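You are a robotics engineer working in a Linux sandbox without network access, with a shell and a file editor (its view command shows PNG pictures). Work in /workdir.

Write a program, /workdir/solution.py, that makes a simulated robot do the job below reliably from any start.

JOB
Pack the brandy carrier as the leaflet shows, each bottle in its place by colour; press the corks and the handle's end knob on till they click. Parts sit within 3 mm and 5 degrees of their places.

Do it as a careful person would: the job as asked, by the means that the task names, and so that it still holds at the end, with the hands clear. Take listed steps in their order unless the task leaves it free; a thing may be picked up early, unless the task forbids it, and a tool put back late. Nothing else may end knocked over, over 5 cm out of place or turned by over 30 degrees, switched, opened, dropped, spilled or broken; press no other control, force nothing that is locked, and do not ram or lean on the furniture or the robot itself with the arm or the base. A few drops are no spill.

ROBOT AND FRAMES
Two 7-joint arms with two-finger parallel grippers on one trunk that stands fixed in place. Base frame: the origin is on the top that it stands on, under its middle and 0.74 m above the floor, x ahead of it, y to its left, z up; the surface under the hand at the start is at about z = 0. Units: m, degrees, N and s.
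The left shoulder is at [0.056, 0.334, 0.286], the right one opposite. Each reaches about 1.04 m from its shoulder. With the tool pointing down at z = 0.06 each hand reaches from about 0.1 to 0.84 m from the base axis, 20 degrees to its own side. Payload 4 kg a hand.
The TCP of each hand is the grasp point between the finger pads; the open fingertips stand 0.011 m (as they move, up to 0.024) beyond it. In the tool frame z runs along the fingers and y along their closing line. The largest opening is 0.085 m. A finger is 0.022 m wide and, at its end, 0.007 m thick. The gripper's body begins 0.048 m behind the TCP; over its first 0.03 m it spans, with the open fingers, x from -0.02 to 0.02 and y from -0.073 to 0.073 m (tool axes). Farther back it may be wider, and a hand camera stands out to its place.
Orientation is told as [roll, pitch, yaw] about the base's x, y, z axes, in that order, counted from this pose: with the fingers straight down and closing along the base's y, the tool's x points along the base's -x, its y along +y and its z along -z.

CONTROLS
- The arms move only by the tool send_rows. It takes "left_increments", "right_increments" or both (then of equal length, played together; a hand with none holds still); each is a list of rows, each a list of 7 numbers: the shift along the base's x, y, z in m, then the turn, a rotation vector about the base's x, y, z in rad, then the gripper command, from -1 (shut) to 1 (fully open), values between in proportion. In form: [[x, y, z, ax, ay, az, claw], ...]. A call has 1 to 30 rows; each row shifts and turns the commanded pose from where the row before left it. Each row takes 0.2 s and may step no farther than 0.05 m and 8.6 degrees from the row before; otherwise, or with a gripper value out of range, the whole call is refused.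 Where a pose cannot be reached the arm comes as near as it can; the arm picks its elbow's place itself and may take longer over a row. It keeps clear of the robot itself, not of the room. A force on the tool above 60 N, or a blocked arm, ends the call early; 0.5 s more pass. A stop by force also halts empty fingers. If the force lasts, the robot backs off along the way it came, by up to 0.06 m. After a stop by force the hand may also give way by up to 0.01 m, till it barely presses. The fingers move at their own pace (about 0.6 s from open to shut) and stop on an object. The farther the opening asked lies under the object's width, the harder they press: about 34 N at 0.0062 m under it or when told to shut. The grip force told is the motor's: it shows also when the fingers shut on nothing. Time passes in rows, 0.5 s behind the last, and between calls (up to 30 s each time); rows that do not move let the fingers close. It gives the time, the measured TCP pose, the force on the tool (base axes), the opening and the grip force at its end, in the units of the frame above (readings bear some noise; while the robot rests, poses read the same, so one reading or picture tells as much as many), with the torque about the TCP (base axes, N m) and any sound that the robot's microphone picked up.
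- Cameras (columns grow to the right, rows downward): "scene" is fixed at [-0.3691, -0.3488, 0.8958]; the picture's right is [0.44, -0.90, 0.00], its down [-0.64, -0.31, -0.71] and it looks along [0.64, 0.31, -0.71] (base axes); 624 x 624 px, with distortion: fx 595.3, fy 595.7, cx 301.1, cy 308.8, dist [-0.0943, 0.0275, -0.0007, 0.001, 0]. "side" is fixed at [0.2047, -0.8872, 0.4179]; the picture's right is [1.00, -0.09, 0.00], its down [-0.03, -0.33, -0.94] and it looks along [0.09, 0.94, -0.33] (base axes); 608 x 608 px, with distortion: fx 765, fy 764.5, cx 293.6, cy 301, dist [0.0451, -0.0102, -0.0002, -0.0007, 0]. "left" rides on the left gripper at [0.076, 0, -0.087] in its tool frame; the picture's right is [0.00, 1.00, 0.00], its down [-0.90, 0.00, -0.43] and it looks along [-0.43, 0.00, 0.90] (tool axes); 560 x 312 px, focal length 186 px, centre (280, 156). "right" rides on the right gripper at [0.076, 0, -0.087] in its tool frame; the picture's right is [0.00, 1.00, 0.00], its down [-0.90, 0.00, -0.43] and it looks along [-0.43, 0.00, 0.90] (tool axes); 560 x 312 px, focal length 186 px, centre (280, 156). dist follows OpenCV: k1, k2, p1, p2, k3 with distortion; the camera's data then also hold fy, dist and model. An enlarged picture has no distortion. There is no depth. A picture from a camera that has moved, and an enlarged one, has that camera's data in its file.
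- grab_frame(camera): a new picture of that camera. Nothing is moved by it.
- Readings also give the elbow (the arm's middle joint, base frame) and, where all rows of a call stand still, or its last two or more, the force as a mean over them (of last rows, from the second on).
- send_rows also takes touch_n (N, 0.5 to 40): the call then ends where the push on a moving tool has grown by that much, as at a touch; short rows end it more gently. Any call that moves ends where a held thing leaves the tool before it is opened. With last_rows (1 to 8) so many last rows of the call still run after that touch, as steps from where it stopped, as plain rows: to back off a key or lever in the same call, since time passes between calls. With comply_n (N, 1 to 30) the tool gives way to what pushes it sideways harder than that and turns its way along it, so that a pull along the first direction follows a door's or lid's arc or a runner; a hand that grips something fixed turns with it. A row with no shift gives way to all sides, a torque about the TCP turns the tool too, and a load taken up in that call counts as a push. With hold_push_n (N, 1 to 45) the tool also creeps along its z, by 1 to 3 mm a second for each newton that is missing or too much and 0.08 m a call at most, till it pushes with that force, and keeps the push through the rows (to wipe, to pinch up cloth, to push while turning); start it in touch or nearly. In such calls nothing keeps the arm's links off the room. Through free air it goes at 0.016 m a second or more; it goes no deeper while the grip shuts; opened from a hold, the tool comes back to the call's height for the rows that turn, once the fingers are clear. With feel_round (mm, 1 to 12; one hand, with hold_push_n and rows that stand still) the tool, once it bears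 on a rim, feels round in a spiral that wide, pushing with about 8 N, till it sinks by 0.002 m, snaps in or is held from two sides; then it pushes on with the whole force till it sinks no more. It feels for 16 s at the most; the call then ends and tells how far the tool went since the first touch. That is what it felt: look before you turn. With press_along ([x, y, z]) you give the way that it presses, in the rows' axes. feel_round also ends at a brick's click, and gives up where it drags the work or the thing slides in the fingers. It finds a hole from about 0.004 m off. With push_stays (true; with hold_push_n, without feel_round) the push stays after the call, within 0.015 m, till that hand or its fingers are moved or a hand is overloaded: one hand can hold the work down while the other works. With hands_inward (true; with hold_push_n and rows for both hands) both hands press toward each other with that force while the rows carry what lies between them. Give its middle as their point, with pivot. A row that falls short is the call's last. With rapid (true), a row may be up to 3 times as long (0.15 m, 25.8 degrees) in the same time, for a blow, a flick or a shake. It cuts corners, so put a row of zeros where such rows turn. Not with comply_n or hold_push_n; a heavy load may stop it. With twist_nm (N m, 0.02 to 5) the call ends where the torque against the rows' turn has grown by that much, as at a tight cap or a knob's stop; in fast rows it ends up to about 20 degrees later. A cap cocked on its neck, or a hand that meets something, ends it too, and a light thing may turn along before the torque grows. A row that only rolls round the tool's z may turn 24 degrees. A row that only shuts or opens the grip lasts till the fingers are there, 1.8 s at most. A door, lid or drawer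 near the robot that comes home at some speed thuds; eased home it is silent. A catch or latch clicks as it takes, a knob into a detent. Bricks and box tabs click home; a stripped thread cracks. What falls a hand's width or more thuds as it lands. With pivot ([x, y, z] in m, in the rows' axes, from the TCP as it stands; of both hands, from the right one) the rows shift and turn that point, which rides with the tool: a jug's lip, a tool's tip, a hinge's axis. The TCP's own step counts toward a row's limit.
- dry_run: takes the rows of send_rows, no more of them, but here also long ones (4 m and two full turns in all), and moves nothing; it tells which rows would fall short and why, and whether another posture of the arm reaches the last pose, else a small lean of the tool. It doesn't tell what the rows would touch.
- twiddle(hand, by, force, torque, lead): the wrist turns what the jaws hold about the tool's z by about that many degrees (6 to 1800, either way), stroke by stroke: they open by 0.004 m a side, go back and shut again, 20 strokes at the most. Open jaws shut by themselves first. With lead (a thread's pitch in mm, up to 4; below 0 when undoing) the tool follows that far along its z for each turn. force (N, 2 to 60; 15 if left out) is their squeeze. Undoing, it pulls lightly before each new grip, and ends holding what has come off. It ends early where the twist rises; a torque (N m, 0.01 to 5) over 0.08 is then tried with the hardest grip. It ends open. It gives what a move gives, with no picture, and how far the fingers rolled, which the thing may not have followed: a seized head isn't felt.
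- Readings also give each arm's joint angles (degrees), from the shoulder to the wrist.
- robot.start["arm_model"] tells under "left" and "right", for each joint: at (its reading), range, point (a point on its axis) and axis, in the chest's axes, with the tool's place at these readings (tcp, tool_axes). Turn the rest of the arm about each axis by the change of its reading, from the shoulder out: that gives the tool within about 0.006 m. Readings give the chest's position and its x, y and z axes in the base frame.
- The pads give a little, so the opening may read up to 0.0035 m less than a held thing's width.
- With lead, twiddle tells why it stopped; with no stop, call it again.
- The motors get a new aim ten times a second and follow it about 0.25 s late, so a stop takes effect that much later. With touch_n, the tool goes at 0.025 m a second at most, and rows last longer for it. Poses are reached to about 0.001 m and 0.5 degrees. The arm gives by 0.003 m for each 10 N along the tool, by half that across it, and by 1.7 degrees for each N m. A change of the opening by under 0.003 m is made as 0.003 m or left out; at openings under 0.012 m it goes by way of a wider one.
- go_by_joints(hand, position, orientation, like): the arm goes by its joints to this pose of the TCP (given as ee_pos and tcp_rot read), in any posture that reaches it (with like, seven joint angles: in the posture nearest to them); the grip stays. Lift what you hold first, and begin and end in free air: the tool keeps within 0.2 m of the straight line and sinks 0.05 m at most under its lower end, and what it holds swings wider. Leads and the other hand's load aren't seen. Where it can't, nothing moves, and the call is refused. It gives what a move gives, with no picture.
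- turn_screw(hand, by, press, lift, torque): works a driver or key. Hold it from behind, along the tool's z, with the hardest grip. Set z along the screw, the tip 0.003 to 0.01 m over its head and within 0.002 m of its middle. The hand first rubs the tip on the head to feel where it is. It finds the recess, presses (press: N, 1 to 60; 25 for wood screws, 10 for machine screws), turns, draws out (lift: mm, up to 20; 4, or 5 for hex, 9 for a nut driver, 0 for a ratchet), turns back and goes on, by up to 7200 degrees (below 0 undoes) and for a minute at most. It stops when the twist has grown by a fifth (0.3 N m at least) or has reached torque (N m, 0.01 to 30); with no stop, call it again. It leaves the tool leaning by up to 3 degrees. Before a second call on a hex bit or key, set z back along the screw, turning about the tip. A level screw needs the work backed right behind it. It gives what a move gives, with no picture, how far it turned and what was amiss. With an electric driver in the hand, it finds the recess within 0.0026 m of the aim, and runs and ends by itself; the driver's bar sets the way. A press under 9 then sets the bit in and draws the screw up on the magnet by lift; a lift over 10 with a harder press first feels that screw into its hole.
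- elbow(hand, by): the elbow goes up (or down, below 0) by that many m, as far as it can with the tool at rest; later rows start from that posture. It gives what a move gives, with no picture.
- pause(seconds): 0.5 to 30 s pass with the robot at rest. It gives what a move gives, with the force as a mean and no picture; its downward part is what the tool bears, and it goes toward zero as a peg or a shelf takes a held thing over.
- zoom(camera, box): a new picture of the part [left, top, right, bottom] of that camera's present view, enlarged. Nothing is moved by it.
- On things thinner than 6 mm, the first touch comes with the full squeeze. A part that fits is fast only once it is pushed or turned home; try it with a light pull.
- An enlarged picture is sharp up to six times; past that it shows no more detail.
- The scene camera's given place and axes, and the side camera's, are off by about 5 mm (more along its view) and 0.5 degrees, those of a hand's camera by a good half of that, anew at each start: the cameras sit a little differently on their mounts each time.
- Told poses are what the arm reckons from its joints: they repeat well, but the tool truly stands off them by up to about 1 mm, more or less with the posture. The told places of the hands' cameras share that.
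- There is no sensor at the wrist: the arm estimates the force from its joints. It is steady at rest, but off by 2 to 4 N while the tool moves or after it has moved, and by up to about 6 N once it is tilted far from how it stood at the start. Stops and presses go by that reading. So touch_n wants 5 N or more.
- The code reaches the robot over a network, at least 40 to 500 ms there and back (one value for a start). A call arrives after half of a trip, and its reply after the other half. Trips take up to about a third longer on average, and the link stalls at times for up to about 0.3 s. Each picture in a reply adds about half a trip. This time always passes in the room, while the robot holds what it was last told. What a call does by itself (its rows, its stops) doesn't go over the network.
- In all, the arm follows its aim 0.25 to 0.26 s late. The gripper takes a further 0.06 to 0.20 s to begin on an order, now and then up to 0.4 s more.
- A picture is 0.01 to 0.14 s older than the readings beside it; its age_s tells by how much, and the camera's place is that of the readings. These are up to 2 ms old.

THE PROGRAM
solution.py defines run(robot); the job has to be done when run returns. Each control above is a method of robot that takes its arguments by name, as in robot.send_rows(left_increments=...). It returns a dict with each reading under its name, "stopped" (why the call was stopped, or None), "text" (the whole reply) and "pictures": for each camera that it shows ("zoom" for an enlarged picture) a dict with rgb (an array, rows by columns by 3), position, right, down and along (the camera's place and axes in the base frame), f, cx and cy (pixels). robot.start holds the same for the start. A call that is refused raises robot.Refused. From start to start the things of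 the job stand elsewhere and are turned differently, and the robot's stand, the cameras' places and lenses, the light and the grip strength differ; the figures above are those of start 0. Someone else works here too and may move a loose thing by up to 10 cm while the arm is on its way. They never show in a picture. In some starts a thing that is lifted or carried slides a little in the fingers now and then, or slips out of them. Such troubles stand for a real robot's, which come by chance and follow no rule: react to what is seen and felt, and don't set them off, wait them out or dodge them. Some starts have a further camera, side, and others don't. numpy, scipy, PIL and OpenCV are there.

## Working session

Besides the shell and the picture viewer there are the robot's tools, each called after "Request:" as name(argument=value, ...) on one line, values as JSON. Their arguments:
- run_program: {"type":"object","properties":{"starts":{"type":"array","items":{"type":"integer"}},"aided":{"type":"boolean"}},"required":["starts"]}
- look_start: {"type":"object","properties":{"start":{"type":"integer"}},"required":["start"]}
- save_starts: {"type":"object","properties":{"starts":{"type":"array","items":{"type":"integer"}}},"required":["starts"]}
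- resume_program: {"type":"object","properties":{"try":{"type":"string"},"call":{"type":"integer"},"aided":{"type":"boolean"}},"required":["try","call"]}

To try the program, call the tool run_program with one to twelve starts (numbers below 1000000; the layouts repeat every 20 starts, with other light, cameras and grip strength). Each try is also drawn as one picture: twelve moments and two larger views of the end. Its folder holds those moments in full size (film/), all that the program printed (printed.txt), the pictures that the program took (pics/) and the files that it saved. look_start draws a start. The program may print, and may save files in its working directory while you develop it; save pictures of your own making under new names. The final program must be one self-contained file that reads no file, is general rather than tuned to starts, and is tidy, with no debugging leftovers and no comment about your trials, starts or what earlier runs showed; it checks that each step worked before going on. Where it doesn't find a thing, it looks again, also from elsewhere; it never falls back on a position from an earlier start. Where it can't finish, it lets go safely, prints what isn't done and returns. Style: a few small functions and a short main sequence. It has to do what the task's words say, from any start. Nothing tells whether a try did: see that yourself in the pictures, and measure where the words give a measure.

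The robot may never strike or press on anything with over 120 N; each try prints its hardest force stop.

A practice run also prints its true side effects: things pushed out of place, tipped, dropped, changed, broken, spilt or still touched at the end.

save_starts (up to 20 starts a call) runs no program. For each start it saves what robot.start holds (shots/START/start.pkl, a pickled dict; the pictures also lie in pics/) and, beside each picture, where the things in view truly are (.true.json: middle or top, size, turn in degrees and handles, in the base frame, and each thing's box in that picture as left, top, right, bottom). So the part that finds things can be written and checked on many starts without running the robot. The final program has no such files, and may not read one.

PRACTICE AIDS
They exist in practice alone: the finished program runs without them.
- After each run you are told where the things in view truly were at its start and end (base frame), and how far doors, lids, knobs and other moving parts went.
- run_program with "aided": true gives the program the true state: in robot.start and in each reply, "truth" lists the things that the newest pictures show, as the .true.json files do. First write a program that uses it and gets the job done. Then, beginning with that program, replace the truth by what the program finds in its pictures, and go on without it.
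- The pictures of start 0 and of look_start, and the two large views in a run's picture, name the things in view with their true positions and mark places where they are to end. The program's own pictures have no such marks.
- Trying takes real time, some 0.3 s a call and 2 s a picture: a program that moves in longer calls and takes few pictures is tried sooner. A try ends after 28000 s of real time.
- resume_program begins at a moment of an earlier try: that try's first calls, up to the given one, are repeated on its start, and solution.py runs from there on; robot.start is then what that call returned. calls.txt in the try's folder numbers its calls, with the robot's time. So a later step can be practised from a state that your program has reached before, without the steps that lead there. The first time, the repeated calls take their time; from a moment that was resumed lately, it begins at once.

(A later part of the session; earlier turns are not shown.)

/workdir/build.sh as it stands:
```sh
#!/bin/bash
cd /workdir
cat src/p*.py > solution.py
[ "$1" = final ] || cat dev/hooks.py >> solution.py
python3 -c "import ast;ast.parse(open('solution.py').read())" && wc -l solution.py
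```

```bash
cd /workdir && cat src/p7_job.py
```

```text
# ---------------------------------------------------------------- the steps

LOOKOUTS = [(260, 490, 40, 10), (360, 280, 0, 15), (340, 50, -125, 15), (480, 60, -10, 5)]   # left hand: x, y, heading, tilt
FINGERS_BOX = [150, 167, 410, 312]
SHUT_TIPS = grid(np.linspace(-11, 11, 12), (0,), fingertip(0) - np.linspace(0, 16, 9))
TOUCH, PRESS = 7, 36    # N
TRIES = 12


class Job:
    def __init__(self, robot):
        self.robot, self.arms, self.scene = robot, [Arm(robot, "left"), Arm(robot, "right")], Scene()
        self.rounds = 0     # how often it has looked round

    # ---- getting about

    def travel(self, arm, end):
        """Takes the hand over all that is in the way to this pose."""
        other, change = self.arms[arm is self.arms[0]], difference(arm.pose, end)
        near = length(change[:2]) < 15 and length(change[3:]) < 8
        poses = [end] if near else route(arm, arm.pose, end, self.scene.things(arm.part) + other.hand(), arm.part, arm.hold)
        if poses is None:
            raise Trouble(f"the {arm.side} hand has no clear way")
        arm.move(poses)

    def park(self, but=None):
        for arm in self.arms[::-1]:
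            if arm is not but and length(arm.pose[:3, 3] - arm.rest[:3, 3]) > 10:
                self.travel(arm, arm.rest)
                arm.raise_elbow()

    def lookouts(self, arm):
        """Takes the hand to one lookout over the table after the other; each round they lie a little elsewhere."""
        self.park(but=arm)
        aside = (0, 1, -1)[self.rounds % 3]
        for x, y, heading, tilt in LOOKOUTS:
            self.travel(arm, shift(x + 25 * aside, y * arm.sign, 380) @ pointing((heading + 15 * aside) * arm.sign, tilt))
            yield

    def vantages(self, choices, opening=85):
        """Takes each hand in turn to the easiest of these lists of poses, the better hand first."""
        things = self.scene.things()
        options = [(*easiest(arm, choices, opening, things), arm) for arm in self.arms]
        for _, index, arm in sorted(options, key=lambda option: option[0]):
            if index is not None and route(arm, arm.rest, choices[index][0], things):
                self.park(but=arm)
                arm.grip(opening)
                self.travel(arm, choices[index][0])
                yield arm, choices[index]

    # ---- looking

    def get_ready(self, _):
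        """Raises the arms, finds how the cameras sit on them, and looks round."""
        for arm in self.arms:
            arm.unwind()
        for arm in self.arms:
            views = []
            for _ in self.lookouts(arm):
                views.append(arm.view(FINGERS_BOX))
                if len(views) > 1 and arm.calibrate(views) > 0.7:
                    break
        self.look_round()

    def look_round(self):
        views = [arm.view() for arm in self.arms[::-1] for _ in self.lookouts(arm)]
        self.rounds += 1
        self.scene.take_stock(views)

    def find_front(self, carrier):
        """Looks at a long side of the carrier to tell its front from its back."""
        eyes = [carrier.pose @ half @ shift(0, -230, 400) for half in HALF_TURNS]
        choices = [[eye @ pointing(heading, 12) @ shift(*-CAMERA[:3, 3])] for eye in eyes for heading in range(-210, 31, 30)]
        for arm, _ in self.vantages(choices):
            view = arm.look_at(carrier)
            if self.scene.refit(carrier, [view], (5, 5, 1, 0, 0, 3)) and self.scene.face_logo(view):
                return
        raise Trouble("the carrier's logo is not to be seen")

    def examine(self, part):
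        """Looks closely, from three sides, where a loose part is thought to be."""
        reach = part.shape.size / 2 + 20
        region = Thing(Shape(boxes=[span(reach, reach, 20)]), shift(*part.middle()))
        tour = np.r_[np.linspace((15, -40), (15, 40), 9), np.linspace((15, 40), (-50, 0), 9)[1:]]
        for above in shift(z=100) @ region.pose, shift(z=170) @ region.pose:
            choices = [[off_shoulder(above @ pointing(heading, tilt) @ shift(x, y, -reach)) for x, y in tour]
                       for heading in range(0, 360, 30) for tilt in (-25, -10, 5, 20)]
            for arm, poses in self.vantages(choices):
                views = []
                for pose in poses[::8]:
                    arm.move([pose])
                    views.append(arm.look_at(region))
                return self.scene.recognise(part, views)

    def sight_carrier(self, views):
        if not self.scene.refit(self.scene.carrier, views, (2, 2, 1, 0, 0, 1), (8, 8, 1, 0, 0, 4), least=0.35):
            raise Trouble("the carrier is not where it was")

    def sight_load(self, arm, views):
        """Corrects the pose of the part in the fingers, which is mostly steady but may have slid."""
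        found = self.scene.refit(arm.part, views, (0.5, 0.4, 0.5, 0.4, 0.5, 0.4), (6, 0.4, 6, 0.4, 8, 0.4), pivot=arm.pose)
        arm.grasp = inverse(arm.pose) @ arm.part.pose
        return found

    def check(self, part):
        """Looks from just above whether the part sits in its place."""
        arm, tool = part.handler
        self.travel(arm, *raised(part.goal() @ tool, 45))
        if arm.opening < 5:
            arm.grip(35)
        views = [arm.look_at(self.scene.carrier), arm.look_at(part)]
        self.sight_carrier(views)
        arm.lift -= self.scene.carrier.pose[2, 3] / 2
        if not self.scene.refit(part, views, (2, 2, 2, 2, 2, 2), pivot=shift(*part.middle()), least=0.5):
            part.packed = part.clicked
            raise Trouble(f"the {part.name} does not sit in its place")

    # ---- taking and leaving

    def take(self, arm, part, hold):
        """Looks at the part from just above, and grips it."""
        self.park(but=arm)
        arm.grip(hold.width + part.kind.slack)
        arm.raise_elbow()
        for _ in range(3):
            hover, = raised(part.pose @ hold.pose, 45)
            self.travel(arm, hover)
            if not self.scene.refit(part, [arm.look_at(part)], (9, 9, 1, 0, 0, 3), pivot=shift(*part.middle()),
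                                    least=0.68 if part.rough else 0.5):
                raise Trouble(f"the {part.name} is not where it was")
            if length((part.pose @ hold.pose - hover)[:2, 3]) < 6:
                break
        arm.follow(raised(part.pose @ hold.pose, 45, 45, 0), step=5, touch_n=TOUCH)
        off = difference(shift(), inverse(arm.pose) @ part.pose @ hold.pose)
        if length(off[:3]) > 3.5:
            raise Trouble(f"the fingers do not get round the {part.name}")
        arm.grip(0)
        part.home, arm.part, arm.hold = part.pose, part, hold
        arm.grasp = nudge(off * (1, 0, 1, 0, 1, 0)) @ inverse(hold.pose)    # the fingers centre what they close on
        if not arm.grips():
            raise Trouble(f"the fingers missed the {part.name}")

    def release(self, arm):
        arm.part = None
        arm.grip(arm.opening + RELEASE_BY)
        arm.follow(raised(arm.pose, 45), step=15)

    def set_down(self, arm, goal):
        part = arm.part
        self.travel(arm, *raised(goal @ inverse(arm.grasp), 30))
        self.sight_load(arm, [arm.look_at(part)])
        arm.follow(raised(goal @ inverse(arm.grasp), 25, -10), step=2, touch_n=TOUCH)
        self.release(arm)
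        part.pose = goal if goal is part.home else settled(part.shape, goal)

    def set_up_carrier(self, carrier):
        """Stands the carrier where both hands reach its posts, with its logo toward the robot."""
        move = Planner(self.scene, self.arms, carrier).move_to(working_spot(self.scene, self.arms))
        if move is None:
            raise Trouble("there is no room to move the carrier")
        self.take(move.arm, carrier, move.hold)
        self.set_down(move.arm, move.goal)
        self.sight_carrier([move.arm.look_at(carrier)])

    def drag(self, part, step):
        """Shoves a part that the fingers cannot get round by this step, with shut fingertips behind it or else on top."""
        skin = apply(part.pose, part.shape.skin(6))
        top = shift(*part.middle()[:2], max(skin[:, 2].max(), RACK_TOP) + 8)
        for behind in np.max((part.middle() - skin) @ unit(step)) + 14, 0:
            way = np.linspace(0, step + min(behind, 8) * unit(step), 14) - behind * unit(step)
            choices = [[shift(*along) @ top @ pointing(heading, tilt) @ shift(z=-fingertip(0)) for along in way]
                       for heading in range(0, 360, 30) for tilt in (0, -15, 15, -30, 30)]
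            for arm, poses in self.vantages(choices, 0):
                arm.follow(raised(arm.pose, -top[2, 3] - 5), step=3, touch_n=TOUCH)
                arm.follow([shift(*way[-1] - way[0]) @ arm.pose], step=3, hold_push_n=10)
                arm.follow([poses[-1], *raised(poses[-1], 30)], step=10)
                part.pose = shift(*step) @ part.pose
                return self.examine(part)
        raise Trouble(f"no hand reaches the {part.name}")

    def fetch(self, part):
        """Takes the part in a hold that suits its seat, first drawing it out or setting it down anew where that needs it."""
        for _ in range(7):
            if part.pose is None:
                raise Trouble(f"the {part.name} is not to be seen")
            self.scene.prefer_twin(part)
            planner = Planner(self.scene, self.arms, part)
            move = planner.move_to(part.goal())
            if move is None:
                self.drag(part, planner.way_out())
                continue
            self.take(move.arm, part, move.hold)
            if np.allclose(move.goal, part.goal()):
                return move.arm, move.spin
            self.set_down(move.arm, move.goal @ move.spin)
        raise Trouble(f"no hold suits the {part.name}")

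    # ---- putting together

    def aim(self, arm, part, place):
        """Brings the part to this place on its base, by pictures of both."""
        scene = self.scene
        for _ in range(4):
            views = [arm.look_at(scene.carrier), arm.look_at(part)]
            self.sight_carrier(views)
            if part.base is not scene.carrier:
                scene.refit(part.base, views, (1, 1, 0.3, 0, 0, 0))
            if not self.sight_load(arm, views):
                raise Trouble(f"the {part.name} has slipped")
            miss = length(apply(part.pose - part.base.pose @ place, part.shape.bounds)).max()
            arm.move([part.base.pose @ place @ inverse(arm.grasp)], step=10)
            if miss < 4:
                return
        raise Trouble(f"the {part.name} keeps moving")

    def advance(self, arm, part, leg, spin, beyond):
        """Aims the part and takes it along one leg of its way in; where it sticks, tries again a little aside."""
        for aside in (0, 0), (1.5, 0), (-1.5, 0), (0, 1.5), (0, -1.5):
            start, *places = (part.seat @ shift(*aside) @ place @ spin for place in leg)
            if arm.follow([part.base.pose @ start @ inverse(arm.grasp)], step=5, touch_n=TOUCH):
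                continue
            self.aim(arm, part, start)
            way = [part.base.pose @ place @ inverse(arm.grasp) for place in places]
            arm.follow([*way[:-1], shift(*beyond * part.way_in()) @ way[-1]], step=2.5, touch_n=TOUCH)
            if not arm.grips():
                raise Trouble(f"the {part.name} has left the fingers")
            if part is self.scene.rod:      # it may have shoved the carrier along instead of going in
                self.sight_carrier([arm.look_at(self.scene.carrier)])
            if (part.base.pose @ places[-1] - part.pose)[:3, 3] @ part.way_in() < part.kind.short:
                return
        raise Trouble(f"the {part.name} does not go in")

    def insert(self, arm, part, spin):
        """Carries the part over the carrier and puts it in its seat; on trouble it comes back out the same way."""
        def tool(place):
            return part.goal() @ place @ spin @ inverse(arm.grasp)

        kind = part.kind
        self.travel(arm, tool(kind.above))
        self.aim(arm, part, part.seat @ kind.above @ spin)
        if part is self.scene.knob:
            self.poise(self.scene.rod)
        arm.heard = ""
        try:
            for leg in kind.legs:
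                self.advance(arm, part, leg, spin, kind.beyond if leg is kind.legs[-1] else 0)
        except Trouble:
            if arm.grips():
                arm.follow([tool(kind.legs[0][0]), tool(kind.above)], step=5)
            raise
        part.packed, part.clicked, part.handler = True, "snap" in arm.heard, (arm, inverse(part.goal()) @ tool(shift()))
        self.release(arm)

    def poise(self, part):
        """Checks the part, and sets the shut fingers that put it in against its back."""
        self.check(part)
        (arm, tool), way = part.handler, part.way_in()
        arm.grip(0)
        tool = part.goal() @ tool
        tips, ends = apply(tool, SHUT_TIPS), apply(part.goal(), part.shape.bounds * (0, 0, 1))
        tool = shift(*ends[np.argmin(ends @ way)] - tips[tips @ way > np.max(tips @ way) - 1.5].mean(axis=0)) @ tool
        arm.move(raised(shift(*-9 * way) @ tool, 30, 0), step=5, touch_n=TOUCH)
        arm.follow([shift(*-way) @ tool], step=2, touch_n=TOUCH)
        return arm

    def press(self, part):
        """Presses the part on till it clicks; for the knob the other hand backs the rod."""
        backer = self.poise(self.scene.rod) if part is self.scene.knob else None
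        arm, way = self.poise(part), part.way_in()
        arm.follow([shift(*28 * way) @ arm.pose], step=2, against=backer, touch_n=PRESS)
        arm.follow([shift(*-30 * way) @ arm.pose], step=5, against=backer)
        part.clicked = "snap" in arm.heard
        if not part.clicked:
            raise Trouble(f"the {part.name} has not clicked")

    def pack(self, part):
        if not part.packed:
            arm, spin = self.fetch(part)
            self.insert(arm, part, spin)
        if not part.done():
            self.press(part)
        self.check(part)

    # ---- when something goes wrong

    def let_go(self):
        """Puts back what a hand still holds, and takes both hands away."""
        for arm in sorted(self.arms, key=lambda arm: arm.part is not None):
            arm.follow([arm.pose])
            part = arm.part
            if part is None or arm.grips():
                arm.mishaps.append(arm.pose)
            if arm.grips():
                self.set_down(arm, part.home)
            elif part is not None:
                places = [part.home, part.goal()] if part.base else [part.home]
                arm.part, part.pose = None, min(places, key=lambda place: length((place - arm.pose)[:2, 3]))
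            arm.grip(arm.opening + RELEASE_BY)
            arm.unwind()

    def recover(self, part):
        """Empties the hands and finds out anew where everything is."""
        self.let_go()
        part.rough = part.base is not None and not part.packed
        if part.rough and part.pose is not None:
            self.examine(part)
        self.look_round()
        if part.rough and part.pose is not None:
            self.examine(part)

    def persist(self, step, part):
        """Does the step for the part; after trouble it looks again and tries again."""
        for arm in self.arms:
            arm.mishaps.clear()
        for attempt in range(TRIES):
            try:
                if attempt:
                    self.recover(part)
                return step(part)
            except (Trouble, self.robot.Refused) as trouble:
                print(f"Trouble: {trouble}")
        raise Trouble(f"gave up on the {part.name}")


def run(robot):
    job = Job(robot)
    carrier, parts = job.scene.carrier, job.scene.parts
    try:
        for step in job.get_ready, job.find_front, job.set_up_carrier:
            job.persist(step, carrier)
        for part in parts:
            job.persist(job.pack, part)
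    except Trouble as trouble:
        print(f"Stopping: {trouble}. Not done:", ", ".join(part.name for part in parts if not part.done()))
    try:
        job.let_go()
    except (Trouble, robot.Refused) as trouble:
        print(f"The hands are not put away: {trouble}")
```

```bash
cd /workdir && export OMP_NUM_THREADS=1 OPENBLAS_NUM_THREADS=1 && ./build.sh final && grep -nE "open\(|pickle|imwrite|import |truth|start[0-9]|run [0-9]" solution.py; (python3 -m pyflakes solution.py 2>&1 | head); time timeout 550 python3 dev/smoke.py 1 2>&1 | tail -8
```

```text
1370 solution.py
6:import copy
7:import functools
8:import itertools
9:from collections import namedtuple
11:import cv2
12:import numpy as np
13:from scipy.optimize import least_squares
14:from scipy.spatial.transform import Rotation
python3.13: No module named pyflakes
smoke done: sim 790 calls 321 real 36
real	0m36.516s
user	0m36.069s
sys	0m0.466s
```

```bash
cd /workdir; cp solution.py tmp/solution_v5_final.py
```

```text
(no output)
```

Request:
run_program(starts=[445,446,451,453,455,457,458,459,440,452,456,448])

```text
start 445: the program ran to its end; ended at 1382 s after 607 calls; force stops 0; side effects: none; picture: runs/021_start445/film.png
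truly, at the start (base frame, m): bottle carrier middle [0.212, 0.055, 0.085], turned 78.0 degrees; divider card middle [0.37, -0.175, 0.029], turned 0.0 degrees; divider card middle [0.37, -0.225, 0.029], turned 0.0 degrees; plum brandy bottle middle [0.351, 0.329, 0.059], turned 10.0 degrees; quince brandy bottle middle [0.24, 0.388, 0.059], turned -64.0 degrees; sage brandy bottle middle [0.096, 0.07, 0.059], turned 3.0 degrees; cherry liqueur bottle middle [0.392, 0.215, 0.059], turned -3.0 degrees; walnut liqueur bottle middle [0.425, 0.151, 0.059], turned 114.0 degrees; fig brandy bottle middle [0.255, 0.216, 0.059], turned -129.0 degrees; handle rod middle [0.451, -0.3, 0.026], turned 0.0 degrees; cork middle [0.329, -0.313, 0.013], turned 126.0 degrees; cork middle [0.336, 0.07, 0.013], turned -23.0 degrees; cork middle [0.078, -0.148, 0.013], turned 88.0 degrees; cork middle [0.419, 0.049, 0.013], turned 103.0 degrees; cork middle [0.08, -0.035, 0.013], turned 105.0 degrees; cork middle [0.345, -0.034, 0.013], turned 122.0 degrees
truly, at the end (base frame, m): bottle carrier middle [0.507, 0.018, 0.085], turned -89.0 degrees; divider card middle [0.508, -0.004, 0.033], turned 0.0 degrees; divider card middle [0.506, 0.041, 0.033], turned -177.0 degrees; plum brandy bottle middle [0.484, 0.062, 0.067], turned -121.0 degrees; quince brandy bottle middle [0.485, 0.018, 0.067], turned 177.0 degrees; sage brandy bottle middle [0.486, -0.027, 0.067], turned 79.0 degrees; cherry liqueur bottle middle [0.529, 0.064, 0.067], turned 17.0 degrees; walnut liqueur bottle middle [0.529, 0.019, 0.067], turned 135.0 degrees; fig brandy bottle middle [0.531, -0.027, 0.067], turned -38.0 degrees; handle rod middle [0.507, 0.015, 0.151], turned 1.0 degrees; cork middle [0.531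, -0.027, 0.126], turned -160.0 degrees; cork middle [0.529, 0.019, 0.126], turned -33.0 degrees; cork middle [0.485, 0.018, 0.126], turned -167.0 degrees; cork middle [0.529, 0.064, 0.126], turned -135.0 degrees; cork middle [0.486, -0.027, 0.126], turned -137.0 degrees; cork middle [0.484, 0.062, 0.126], turned -73.0 degrees
Trouble: the carrier is not where it was
Trouble: the left hand stopped on its way: stopped in row 4 (left hand): the held thing left the tool; the commanded pose is now the measured one

start 446: the program ran to its end; ended at 1360 s after 535 calls; force stops 0; side effects: none; picture: runs/021_start446/film.png
truly, at the start (base frame, m): bottle carrier middle [0.191, 0.042, 0.085], turned 101.0 degrees; divider card middle [0.32, -0.175, 0.029], turned 0.0 degrees; divider card middle [0.32, -0.225, 0.029], turned 0.0 degrees; plum brandy bottle middle [0.332, 0.346, 0.059], turned -142.0 degrees; quince brandy bottle middle [0.127, 0.26, 0.059], turned -109.0 degrees; sage brandy bottle middle [0.184, 0.171, 0.059], turned 155.0 degrees; cherry liqueur bottle middle [0.341, 0.205, 0.059], turned -100.0 degrees; walnut liqueur bottle middle [0.343, -0.018, 0.059], turned -87.0 degrees; fig brandy bottle middle [0.257, 0.246, 0.059], turned -72.0 degrees; handle rod middle [0.401, -0.3, 0.026], turned 0.0 degrees; cork middle [0.124, -0.188, 0.013], turned -23.0 degrees; cork middle [0.055, -0.064, 0.013], turned -163.0 degrees; cork middle [0.093, 0.123, 0.013], turned -48.0 degrees; cork middle [0.447, -0.069, 0.013], turned 156.0 degrees; cork middle [0.288, 0.073, 0.013], turned -180.0 degrees; cork middle [0.307, -0.315, 0.013], turned 159.0 degrees
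truly, at the end (base frame, m): bottle carrier middle [0.546, -0.139, 0.085], turned -91.0 degrees; divider card middle [0.546, -0.161, 0.033], turned -2.0 degrees; divider card middle [0.547, -0.117, 0.033], turned -1.0 degrees; plum brandy bottle middle [0.525, -0.094, 0.067], turned 6.0 degrees; quince brandy bottle middle [0.524, -0.139, 0.067], turned 128.0 degrees; sage brandy bottle middle [0.523, -0.183, 0.067], turned -86.0 degrees; cherry liqueur bottle middle [0.57, -0.094, 0.067], turned -72.0 degrees; walnut liqueur bottle middle [0.569, -0.14, 0.067], turned -88.0 degrees; fig brandy bottle middle [0.568, -0.184, 0.067], turned -100.0 degrees; handle rod middle [0.547, -0.143, 0.151], turned -1.0 degrees; cork middle [0.569, -0.14, 0.126], turned 95.0 degrees; cork middle [0.523, -0.183, 0.126], turned -13.0 degrees; cork middle [0.568, -0.184, 0.126], turned -80.0 degrees; cork middle [0.57, -0.094, 0.126], turned -25.0 degrees; cork middle [0.525, -0.094, 0.126], turned 103.0 degrees; cork middle [0.524, -0.139, 0.126], turned -81.0 degrees
Trouble: the right hand stopped on its way: stopped in row 4 (right hand): the held thing left the tool; the commanded pose is now the measured one

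start 451: the program ran to its end; ended at 1473 s after 586 calls; force stops 0; side effects: none; picture: runs/021_start451/film.png
truly, at the start (base frame, m): bottle carrier middle [0.362, 0.057, 0.085], turned -94.0 degrees; divider card middle [0.42, -0.125, 0.029], turned 0.0 degrees; divider card middle [0.42, -0.175, 0.029], turned 0.0 degrees; plum brandy bottle middle [0.467, 0.342, 0.059], turned 101.0 degrees; quince brandy bottle middle [0.328, 0.498, 0.059], turned 23.0 degrees; sage brandy bottle middle [0.329, 0.249, 0.059], turned -152.0 degrees; cherry liqueur bottle middle [0.368, 0.334, 0.059], turned -56.0 degrees; walnut liqueur bottle middle [0.433, 0.261, 0.059], turned -170.0 degrees; fig brandy bottle middle [0.198, 0.275, 0.059], turned 94.0 degrees; handle rod middle [0.501, -0.25, 0.026], turned 0.0 degrees; cork middle [0.207, 0.088, 0.013], turned 118.0 degrees; cork middle [0.454, -0.018, 0.013], turned -134.0 degrees; cork middle [0.335, -0.273, 0.013], turned -44.0 degrees; cork middle [0.485, 0.114, 0.013], turned -72.0 degrees; cork middle [0.537, -0.019, 0.013], turned 87.0 degrees; cork middle [0.152, -0.216, 0.013], turned 75.0 degrees
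truly, at the end (base frame, m): bottle carrier middle [0.343, 0.079, 0.085], turned -90.0 degrees; divider card middle [0.343, 0.057, 0.033], turned 0.0 degrees; divider card middle [0.343, 0.102, 0.033], turned 1.0 degrees; plum brandy bottle middle [0.321, 0.124, 0.067], turned 11.0 degrees; quince brandy bottle middle [0.321, 0.078, 0.067], turned -52.0 degrees; sage brandy bottle middle [0.322, 0.033, 0.067], turned 43.0 degrees; cherry liqueur bottle middle [0.366, 0.124, 0.067], turned -131.0 degrees; walnut liqueur bottle middle [0.366, 0.08, 0.067], turned 145.0 degrees; fig brandy bottle middle [0.365, 0.035, 0.067], turned 168.0 degrees; handle rod middle [0.344, 0.075, 0.151], turned 0.0 degrees; cork middle [0.321, 0.124, 0.126], turned 47.0 degrees; cork middle [0.365, 0.035, 0.126], turned -105.0 degrees; cork middle [0.322, 0.033, 0.126], turned 78.0 degrees; cork middle [0.366, 0.124, 0.126], turned -57.0 degrees; cork middle [0.366, 0.08, 0.126], turned 73.0 degrees; cork middle [0.321, 0.078, 0.126], turned 30.0 degrees
Trouble: the purple bottle's cork is not where it was
Trouble: the green bottle's cork is not where it was

start 453: the program ran to its end; ended at 1205 s after 494 calls; force stops 0; side effects: none; picture: runs/021_start453/film.png
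truly, at the start (base frame, m): bottle carrier middle [0.405, -0.129, 0.085], turned 15.0 degrees; divider card middle [0.42, -0.275, 0.029], turned 0.0 degrees; divider card middle [0.42, -0.325, 0.029], turned 0.0 degrees; plum brandy bottle middle [0.478, 0.231, 0.059], turned -141.0 degrees; quince brandy bottle middle [0.21, 0.283, 0.059], turned -151.0 degrees; sage brandy bottle middle [0.177, -0.068, 0.059], turned -148.0 degrees; cherry liqueur bottle middle [0.367, 0.107, 0.059], turned -80.0 degrees; walnut liqueur bottle middle [0.469, 0.006, 0.059], turned 71.0 degrees; fig brandy bottle middle [0.226, 0.074, 0.059], turned -23.0 degrees; handle rod middle [0.501, -0.4, 0.026], turned 0.0 degrees; cork middle [0.276, -0.106, 0.013], turned -9.0 degrees; cork middle [0.619, -0.256, 0.013], turned 82.0 degrees; cork middle [0.377, -0.225, 0.013], turned 97.0 degrees; cork middle [0.249, -0.175, 0.013], turned -179.0 degrees; cork middle [0.431, -0.4, 0.013], turned 121.0 degrees; cork middle [0.239, -0.389, 0.013], turned -18.0 degrees
truly, at the end (base frame, m): bottle carrier middle [0.385, -0.101, 0.085], turned -88.0 degrees; divider card middle [0.386, -0.123, 0.033], turned 1.0 degrees; divider card middle [0.384, -0.078, 0.033], turned 5.0 degrees; plum brandy bottle middle [0.362, -0.057, 0.067], turned 146.0 degrees; quince brandy bottle middle [0.362, -0.101, 0.067], turned -165.0 degrees; sage brandy bottle middle [0.364, -0.146, 0.067], turned -86.0 degrees; cherry liqueur bottle middle [0.406, -0.055, 0.067], turned -109.0 degrees; walnut liqueur bottle middle [0.407, -0.098, 0.067], turned 73.0 degrees; fig brandy bottle middle [0.409, -0.145, 0.067], turned -22.0 degrees; handle rod middle [0.385, -0.104, 0.151], turned 2.0 degrees;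 cork middle [0.409, -0.145, 0.126], turned -83.0 degrees; cork middle [0.407, -0.098, 0.126], turned 114.0 degrees; cork middle [0.406, -0.055, 0.126], turned 114.0 degrees; cork middle [0.362, -0.057, 0.126], turned -12.0 degrees; cork middle [0.362, -0.101, 0.126], turned -177.0 degrees; cork middle [0.364, -0.146, 0.126], turned 146.0 degrees

start 455: the program ran to its end; ended at 1837 s after 730 calls; force stops 0; side effects: none; picture: runs/021_start455/film.png
truly, at the start (base frame, m): bottle carrier middle [0.255, 0.047, 0.085], turned 153.0 degrees; divider card middle [0.37, -0.125, 0.029], turned 0.0 degrees; divider card middle [0.37, -0.175, 0.029], turned 0.0 degrees; plum brandy bottle middle [0.395, 0.419, 0.059], turned -117.0 degrees; quince brandy bottle middle [0.275, 0.379, 0.059], turned 155.0 degrees; sage brandy bottle middle [0.123, 0.176, 0.059], turned -64.0 degrees; cherry liqueur bottle middle [0.386, 0.345, 0.059], turned -88.0 degrees; walnut liqueur bottle middle [0.418, 0.207, 0.059], turned -32.0 degrees; fig brandy bottle middle [0.185, 0.336, 0.059], turned 149.0 degrees; handle rod middle [0.451, -0.25, 0.026], turned 0.0 degrees; cork middle [0.372, -0.26, 0.013], turned 7.0 degrees; cork middle [0.186, -0.236, 0.01], turned -33.0 degrees; cork middle [0.542, -0.2, 0.013], turned 97.0 degrees; cork middle [0.406, -0.005, 0.013], turned 60.0 degrees; cork middle [0.303, 0.211, 0.013], turned -28.0 degrees; cork middle [0.599, -0.127, 0.013], turned -29.0 degrees
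truly, at the end (base frame, m): bottle carrier middle [0.304, 0.06, 0.085], turned -90.0 degrees; divider card middle [0.304, 0.038, 0.033], turned 0.0 degrees; divider card middle [0.304, 0.082, 0.033], turned 0.0 degrees; plum brandy bottle middle [0.282, 0.105, 0.067], turned 65.0 degrees; quince brandy bottle middle [0.282, 0.06, 0.067], turned 95.0 degrees; sage brandy bottle middle [0.283, 0.015, 0.067], turned 11.0 degrees; cherry liqueur bottle middle [0.328, 0.104, 0.067], turned -119.0 degrees; walnut liqueur bottle middle [0.327, 0.059, 0.067], turned -77.0 degrees; fig brandy bottle middle [0.327, 0.016, 0.067], turned -152.0 degrees; handle rod middle [0.304, 0.056, 0.151], turned 0.0 degrees; cork middle [0.282, 0.105, 0.126], turned -60.0 degrees; cork middle [0.282, 0.06, 0.126], turned 35.0 degrees; cork middle [0.327, 0.016, 0.126], turned 142.0 degrees; cork middle [0.327, 0.059, 0.126], turned 120.0 degrees; cork middle [0.328, 0.104, 0.126], turned -74.0 degrees; cork middle [0.283, 0.015, 0.126], turned -166.0 degrees
Trouble: the right hand stopped on its way: stopped in row 13 (right hand): the held thing left the tool; the commanded pose is now the measured one
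Trouble: the yellow bottle's cork is not where it was
Trouble: the yellow bottle's cork is not where it was
Trouble: the yellow bottle's cork has left the fingers

start 457: the program ran to its end; ended at 1092 s after 490 calls; force stops 0; side effects: none; picture: runs/021_start457/film.png
truly, at the start (base frame, m): bottle carrier middle [0.228, -0.021, 0.085], turned 145.0 degrees; divider card middle [0.42, -0.225, 0.029], turned 0.0 degrees; divider card middle [0.42, -0.275, 0.029], turned 0.0 degrees; plum brandy bottle middle [0.313, 0.276, 0.059], turned -15.0 degrees; quince brandy bottle middle [0.111, 0.2, 0.059], turned 176.0 degrees; sage brandy bottle middle [0.415, 0.129, 0.059], turned 50.0 degrees; cherry liqueur bottle middle [0.391, 0.252, 0.059], turned 49.0 degrees; walnut liqueur bottle middle [0.39, -0.008, 0.059], turned 95.0 degrees; fig brandy bottle middle [0.281, 0.138, 0.059], turned 97.0 degrees; handle rod middle [0.501, -0.35, 0.026], turned 0.0 degrees; cork middle [0.256, -0.355, 0.013], turned -22.0 degrees; cork middle [0.453, -0.06, 0.013], turned -135.0 degrees; cork middle [0.399, -0.311, 0.013], turned 65.0 degrees; cork middle [0.205, -0.362, 0.013], turned 50.0 degrees; cork middle [0.575, -0.307, 0.013], turned 100.0 degrees; cork middle [0.351, -0.37, 0.013], turned 44.0 degrees
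truly, at the end (base frame, m): bottle carrier middle [0.282, 0.0, 0.085], turned -90.0 degrees; divider card middle [0.282, -0.022, 0.033], turned 2.0 degrees; divider card middle [0.282, 0.022, 0.033], turned 1.0 degrees; plum brandy bottle middle [0.259, 0.044, 0.067], turned -134.0 degrees; quince brandy bottle middle [0.26, 0.0, 0.067], turned -121.0 degrees; sage brandy bottle middle [0.261, -0.045, 0.067], turned -144.0 degrees; cherry liqueur bottle middle [0.305, 0.045, 0.067], turned 5.0 degrees; walnut liqueur bottle middle [0.305, 0.001, 0.067], turned 79.0 degrees; fig brandy bottle middle [0.305, -0.043, 0.067], turned 98.0 degrees; handle rod middle [0.282, -0.004, 0.151], turned 0.0 degrees; cork middle [0.261, -0.045, 0.126], turned 98.0 degrees; cork middle [0.305, 0.001, 0.126], turned -134.0 degrees; cork middle [0.305, -0.043, 0.126], turned 50.0 degrees; cork middle [0.259, 0.044, 0.126], turned -146.0 degrees; cork middle [0.305, 0.045, 0.126], turned 145.0 degrees; cork middle [0.26, 0.0, 0.126], turned 104.0 degrees

start 458: the program ran to its end; ended at 1109 s after 510 calls; force stops 0; side effects: none; picture: runs/021_start458/film.png
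truly, at the start (base frame, m): bottle carrier middle [0.367, -0.09, 0.085], turned 4.0 degrees; divider card middle [0.42, -0.225, 0.029], turned 0.0 degrees; divider card middle [0.42, -0.275, 0.029], turned 0.0 degrees; plum brandy bottle middle [0.471, 0.297, 0.059], turned -128.0 degrees; quince brandy bottle middle [0.368, 0.284, 0.059], turned 65.0 degrees; sage brandy bottle middle [0.161, 0.003, 0.059], turned 156.0 degrees; cherry liqueur bottle middle [0.292, 0.102, 0.059], turned 112.0 degrees; walnut liqueur bottle middle [0.355, 0.019, 0.059], turned 12.0 degrees; fig brandy bottle middle [0.251, 0.217, 0.059], turned -75.0 degrees; handle rod middle [0.501, -0.35, 0.026], turned 0.0 degrees; cork middle [0.28, -0.373, 0.013], turned 134.0 degrees; cork middle [0.376, 0.082, 0.013], turned 97.0 degrees; cork middle [0.169, -0.208, 0.013], turned -135.0 degrees; cork middle [0.594, -0.126, 0.013], turned -92.0 degrees; cork middle [0.118, -0.231, 0.013], turned -90.0 degrees; cork middle [0.259, -0.037, 0.013], turned 176.0 degrees
truly, at the end (base frame, m): bottle carrier middle [0.488, 0.019, 0.085], turned -88.0 degrees; divider card middle [0.489, -0.003, 0.033], turned 1.0 degrees; divider card middle [0.487, 0.041, 0.033], turned 3.0 degrees; plum brandy bottle middle [0.464, 0.062, 0.067], turned 55.0 degrees; quince brandy bottle middle [0.465, 0.017, 0.067], turned 37.0 degrees; sage brandy bottle middle [0.467, -0.027, 0.067], turned -114.0 degrees; cherry liqueur bottle middle [0.509, 0.065, 0.067], turned 99.0 degrees; walnut liqueur bottle middle [0.51, 0.02, 0.067], turned 15.0 degrees; fig brandy bottle middle [0.511, -0.025, 0.067], turned 16.0 degrees; handle rod middle [0.488, 0.015, 0.151], turned 2.0 degrees; cork middle [0.467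, -0.027, 0.126], turned -105.0 degrees; cork middle [0.509, 0.065, 0.126], turned -172.0 degrees; cork middle [0.511, -0.025, 0.126], turned 152.0 degrees; cork middle [0.51, 0.02, 0.126], turned -12.0 degrees; cork middle [0.464, 0.062, 0.126], turned 87.0 degrees; cork middle [0.465, 0.017, 0.126], turned -168.0 degrees
Trouble: the carrier is not where it was

start 459: the program ran to its end; ended at 942 s after 481 calls; force stops 0; side effects: none; picture: runs/021_start459/film.png
truly, at the start (base frame, m): bottle carrier middle [0.402, 0.104, 0.085], turned -74.0 degrees; divider card middle [0.42, -0.125, 0.029], turned 0.0 degrees; divider card middle [0.42, -0.175, 0.029], turned 0.0 degrees; plum brandy bottle middle [0.427, 0.429, 0.059], turned -6.0 degrees; quince brandy bottle middle [0.083, 0.238, 0.059], turned 57.0 degrees; sage brandy bottle middle [0.239, 0.204, 0.059], turned -132.0 degrees; cherry liqueur bottle middle [0.347, 0.353, 0.059], turned -46.0 degrees; walnut liqueur bottle middle [0.415, 0.254, 0.059], turned -93.0 degrees; fig brandy bottle middle [0.233, 0.275, 0.059], turned -80.0 degrees; handle rod middle [0.501, -0.25, 0.026], turned 0.0 degrees; cork middle [0.235, -0.288, 0.013], turned 55.0 degrees; cork middle [0.252, 0.045, 0.013], turned -139.0 degrees; cork middle [0.163, 0.117, 0.013], turned -4.0 degrees; cork middle [0.411, -0.049, 0.013], turned -146.0 degrees; cork middle [0.265, -0.024, 0.013], turned -107.0 degrees; cork middle [0.603, -0.074, 0.013], turned -62.0 degrees
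truly, at the end (base frame, m): bottle carrier middle [0.384, 0.08, 0.085], turned -89.0 degrees; divider card middle [0.384, 0.058, 0.033], turned 0.0 degrees; divider card middle [0.384, 0.103, 0.033], turned 1.0 degrees; plum brandy bottle middle [0.361, 0.124, 0.067], turned -110.0 degrees; quince brandy bottle middle [0.362, 0.081, 0.067], turned -17.0 degrees; sage brandy bottle middle [0.363, 0.035, 0.067], turned -86.0 degrees; cherry liqueur bottle middle [0.406, 0.125, 0.067], turned -105.0 degrees; walnut liqueur bottle middle [0.407, 0.081, 0.067], turned -137.0 degrees; fig brandy bottle middle [0.408, 0.035, 0.067], turned -5.0 degrees; handle rod middle [0.383, 0.077, 0.151], turned 1.0 degrees; cork middle [0.363, 0.035, 0.126], turned 85.0 degrees; cork middle [0.406, 0.125, 0.126], turned -123.0 degrees; cork middle [0.407, 0.081, 0.126], turned 12.0 degrees; cork middle [0.362, 0.081, 0.126], turned -117.0 degrees; cork middle [0.408, 0.035, 0.126], turned -92.0 degrees; cork middle [0.361, 0.124, 0.126], turned -2.0 degrees

start 440: the program ran to its end; ended at 1529 s after 650 calls; force stops 0; side effects: none; picture: runs/021_start440/film.png
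truly, at the start (base frame, m): bottle carrier middle [0.213, 0.096, 0.085], turned -72.0 degrees; divider card middle [0.32, -0.075, 0.029], turned 0.0 degrees; divider card middle [0.32, -0.125, 0.029], turned 0.0 degrees; plum brandy bottle middle [0.33, 0.452, 0.059], turned -128.0 degrees; quince brandy bottle middle [0.243, 0.439, 0.059], turned 46.0 degrees; sage brandy bottle middle [0.101, 0.204, 0.059], turned 18.0 degrees; cherry liqueur bottle middle [0.347, 0.353, 0.059], turned -63.0 degrees; walnut liqueur bottle middle [0.393, 0.147, 0.059], turned -49.0 degrees; fig brandy bottle middle [0.183, 0.306, 0.059], turned -41.0 degrees; handle rod middle [0.401, -0.2, 0.026], turned 0.0 degrees; cork middle [0.062, 0.08, 0.013], turned 35.0 degrees; cork middle [0.272, -0.03, 0.013], turned -87.0 degrees; cork middle [0.377, -0.368, 0.013], turned 68.0 degrees; cork middle [0.396, 0.058, 0.013], turned -163.0 degrees; cork middle [0.257, -0.235, 0.013], turned -28.0 degrees; cork middle [0.066, -0.065, 0.013], turned 93.0 degrees
truly, at the end (base frame, m): bottle carrier middle [0.546, -0.12, 0.085], turned -90.0 degrees; divider card middle [0.546, -0.142, 0.033], turned 2.0 degrees; divider card middle [0.546, -0.097, 0.033], turned 2.0 degrees; plum brandy bottle middle [0.524, -0.076, 0.067], turned 67.0 degrees; quince brandy bottle middle [0.523, -0.121, 0.067], turned 106.0 degrees; sage brandy bottle middle [0.525, -0.164, 0.067], turned 154.0 degrees; cherry liqueur bottle middle [0.568, -0.074, 0.067], turned -169.0 degrees; walnut liqueur bottle middle [0.569, -0.119, 0.067], turned -64.0 degrees; fig brandy bottle middle [0.569, -0.165, 0.067], turned 109.0 degrees; handle rod middle [0.547, -0.123, 0.151], turned 0.0 degrees; cork middle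 [0.523, -0.121, 0.126], turned -55.0 degrees; cork middle [0.569, -0.119, 0.126], turned -132.0 degrees; cork middle [0.568, -0.074, 0.126], turned 23.0 degrees; cork middle [0.569, -0.165, 0.126], turned -149.0 degrees; cork middle [0.525, -0.164, 0.126], turned 47.0 degrees; cork middle [0.524, -0.076, 0.126], turned 32.0 degrees
Trouble: the red bottle is not where it was
Trouble: the red bottle is not where it was
Trouble: the red bottle is not where it was
Trouble: the red bottle is not where it was

start 452: the program ran to its end; ended at 1186 s after 534 calls; force stops 0; side effects: none; picture: runs/021_start452/film.png
truly, at the start (base frame, m): bottle carrier middle [0.397, 0.057, 0.085], turned 123.0 degrees; divider card middle [0.42, -0.125, 0.029], turned 0.0 degrees; divider card middle [0.42, -0.175, 0.029], turned 0.0 degrees; plum brandy bottle middle [0.506, 0.302, 0.059], turned 133.0 degrees; quince brandy bottle middle [0.272, 0.296, 0.059], turned -149.0 degrees; sage brandy bottle middle [0.303, 0.184, 0.059], turned -91.0 degrees; cherry liqueur bottle middle [0.412, 0.386, 0.059], turned 7.0 degrees; walnut liqueur bottle middle [0.516, 0.061, 0.059], turned 174.0 degrees; fig brandy bottle middle [0.403, 0.197, 0.059], turned 103.0 degrees; handle rod middle [0.501, -0.25, 0.026], turned 0.0 degrees; cork middle [0.167, -0.028, 0.013], turned -114.0 degrees; cork middle [0.346, -0.202, 0.011], turned -105.0 degrees; cork middle [0.107, -0.238, 0.013], turned -56.0 degrees; cork middle [0.624, -0.257, 0.013], turned 103.0 degrees; cork middle [0.206, 0.047, 0.013], turned 58.0 degrees; cork middle [0.252, 0.082, 0.013], turned -178.0 degrees
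truly, at the end (base frame, m): bottle carrier middle [0.388, 0.042, 0.085], turned -88.0 degrees; divider card middle [0.389, 0.02, 0.033], turned 1.0 degrees; divider card middle [0.387, 0.064, 0.033], turned -178.0 degrees; plum brandy bottle middle [0.364, 0.085, 0.067], turned -46.0 degrees; quince brandy bottle middle [0.366, 0.042, 0.067], turned -178.0 degrees; sage brandy bottle middle [0.366, -0.002, 0.067], turned -29.0 degrees; cherry liqueur bottle middle [0.41, 0.088, 0.067], turned -67.0 degrees; walnut liqueur bottle middle [0.411, 0.042, 0.067], turned 146.0 degrees; fig brandy bottle middle [0.411, -0.003, 0.067], turned -136.0 degrees; handle rod middle [0.389, 0.038, 0.151], turned 2.0 degrees; cork middle [0.411, -0.003, 0.126], turned -113.0 degrees; cork middle [0.366, -0.002, 0.126], turned 133.0 degrees; cork middle [0.411, 0.042, 0.126], turned 155.0 degrees; cork middle [0.41, 0.088, 0.126], turned 149.0 degrees; cork middle [0.364, 0.085, 0.126], turned -16.0 degrees; cork middle [0.366, 0.042, 0.126], turned 169.0 degrees
Trouble: the blue bottle's cork is not where it was

start 456: the program ran to its end; ended at 1486 s after 627 calls; force stops 0; side effects: none; picture: runs/021_start456/film.png
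truly, at the start (base frame, m): bottle carrier middle [0.376, -0.024, 0.085], turned -117.0 degrees; divider card middle [0.42, -0.175, 0.029], turned 0.0 degrees; divider card middle [0.42, -0.225, 0.029], turned 0.0 degrees; plum brandy bottle middle [0.471, 0.383, 0.059], turned 34.0 degrees; quince brandy bottle middle [0.343, 0.396, 0.059], turned -13.0 degrees; sage brandy bottle middle [0.381, 0.115, 0.059], turned 59.0 degrees; cherry liqueur bottle middle [0.418, 0.277, 0.059], turned -60.0 degrees; walnut liqueur bottle middle [0.471, 0.207, 0.059], turned -79.0 degrees; fig brandy bottle middle [0.316, 0.234, 0.059], turned 15.0 degrees; handle rod middle [0.501, -0.3, 0.026], turned 0.0 degrees; cork middle [0.23, -0.334, 0.013], turned -1.0 degrees; cork middle [0.173, -0.032, 0.013], turned 159.0 degrees; cork middle [0.2, 0.023, 0.013], turned 120.0 degrees; cork middle [0.172, -0.158, 0.013], turned 129.0 degrees; cork middle [0.368, -0.264, 0.01], turned 4.0 degrees; cork middle [0.641, -0.156, 0.013], turned -45.0 degrees
truly, at the end (base frame, m): bottle carrier middle [0.407, -0.02, 0.085], turned -89.0 degrees; divider card middle [0.408, -0.043, 0.033], turned 0.0 degrees; divider card middle [0.407, 0.002, 0.033], turned 3.0 degrees; plum brandy bottle middle [0.384, 0.023, 0.067], turned -56.0 degrees; quince brandy bottle middle [0.384, -0.021, 0.067], turned -72.0 degrees; sage brandy bottle middle [0.386, -0.066, 0.067], turned 119.0 degrees; cherry liqueur bottle middle [0.429, 0.025, 0.067], turned -103.0 degrees; walnut liqueur bottle middle [0.429, -0.02, 0.067], turned -123.0 degrees; fig brandy bottle middle [0.43, -0.065, 0.067], turned 91.0 degrees; handle rod middle [0.408, -0.024, 0.151], turned 1.0 degrees; cork middle [0.43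, -0.065, 0.126], turned 92.0 degrees; cork middle [0.384, -0.021, 0.126], turned -12.0 degrees; cork middle [0.384, 0.023, 0.126], turned 44.0 degrees; cork middle [0.429, -0.02, 0.126], turned 160.0 degrees; cork middle [0.386, -0.066, 0.126], turned 59.0 degrees; cork middle [0.429, 0.025, 0.126], turned 3.0 degrees
Trouble: the blue bottle's cork is not where it was
Trouble: the yellow bottle's cork is not where it was
Trouble: the yellow bottle's cork is not where it was

start 448: the program ran to its end; ended at 1500 s after 626 calls; force stops 0; side effects: none; picture: runs/021_start448/film.png
truly, at the start (base frame, m): bottle carrier middle [0.278, -0.016, 0.085], turned 76.0 degrees; divider card middle [0.32, -0.175, 0.029], turned 0.0 degrees; divider card middle [0.32, -0.225, 0.029], turned 0.0 degrees; plum brandy bottle middle [0.356, 0.388, 0.059], turned -177.0 degrees; quince brandy bottle middle [0.234, 0.418, 0.059], turned 135.0 degrees; sage brandy bottle middle [0.292, 0.199, 0.059], turned -23.0 degrees; cherry liqueur bottle middle [0.318, 0.307, 0.059], turned -30.0 degrees; walnut liqueur bottle middle [0.386, 0.167, 0.059], turned 90.0 degrees; fig brandy bottle middle [0.159, 0.122, 0.059], turned 96.0 degrees; handle rod middle [0.401, -0.3, 0.026], turned 0.0 degrees; cork middle [0.009, -0.093, 0.013], turned 87.0 degrees; cork middle [0.197, -0.279, 0.013], turned -15.0 degrees; cork middle [0.122, -0.03, 0.013], turned 115.0 degrees; cork middle [0.497, -0.224, 0.013], turned 168.0 degrees; cork middle [0.181, -0.023, 0.013], turned 22.0 degrees; cork middle [0.374, -0.015, 0.013], turned -59.0 degrees
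truly, at the end (base frame, m): bottle carrier middle [0.528, -0.073, 0.085], turned -89.0 degrees; divider card middle [0.529, -0.095, 0.033], turned 1.0 degrees; divider card middle [0.528, -0.05, 0.033], turned 2.0 degrees; plum brandy bottle middle [0.505, -0.029, 0.067], turned 35.0 degrees; quince brandy bottle middle [0.506, -0.073, 0.067], turned -56.0 degrees; sage brandy bottle middle [0.506, -0.119, 0.067], turned -99.0 degrees; cherry liqueur bottle middle [0.549, -0.027, 0.067], turned -89.0 degrees; walnut liqueur bottle middle [0.551, -0.073, 0.067], turned 138.0 degrees; fig brandy bottle middle [0.552, -0.117, 0.067], turned 83.0 degrees; handle rod middle [0.528, -0.076, 0.151], turned 1.0 degrees; cork middle [0.506, -0.119, 0.126], turned -107.0 degrees; cork middle [0.506, -0.073, 0.126], turned 94.0 degrees; cork middle [0.505, -0.029, 0.126], turned 28.0 degrees; cork middle [0.551, -0.073, 0.126], turned -161.0 degrees; cork middle [0.552, -0.117, 0.126], turned -10.0 degrees; cork middle [0.549, -0.027, 0.126], turned -146.0 degrees
Trouble: the black bottle is not where it was
Trouble: the green bottle is not where it was
Trouble: the yellow bottle's cork is not where it was
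```

```bash
cd /workdir; python3 tmp/endm.py 021; ls runs/021_start440 runs/021_start440/film | head -40; cat tmp/endm.py
```

```text
runs/021_start440:
calls.txt
film
film.png
pics
printed.txt
solution.py

runs/021_start440/film:
00_0s.png
01_42s.png
02_80s.png
03_162s.png
04_232s.png
05_351s.png
06_513s.png
07_713s.png
08_935s.png
09_1162s.png
10_1363s.png
11_1529s.png
import cv2,numpy as np,glob,sys
ims=[]
for d in sorted(glob.glob(f'/workdir/runs/{sys.argv[1]}_start*')):
    f=sorted(glob.glob(d+'/pics/*.png')+glob.glob(d+'/pics/*.jpg'))[-2]; im=cv2.resize(cv2.imread(f),(420,234)); cv2.putText(im,d[-3:],(5,20),0,.7,(0,0,255),2); ims.append(im)
ims+=[ims[0]*0]*(-len(ims)%4)
cv2.imwrite('/workdir/tmp/m.jpg',np.vstack([np.hstack(ims[i:i+4]) for i in range(0,len(ims),4)]))
```

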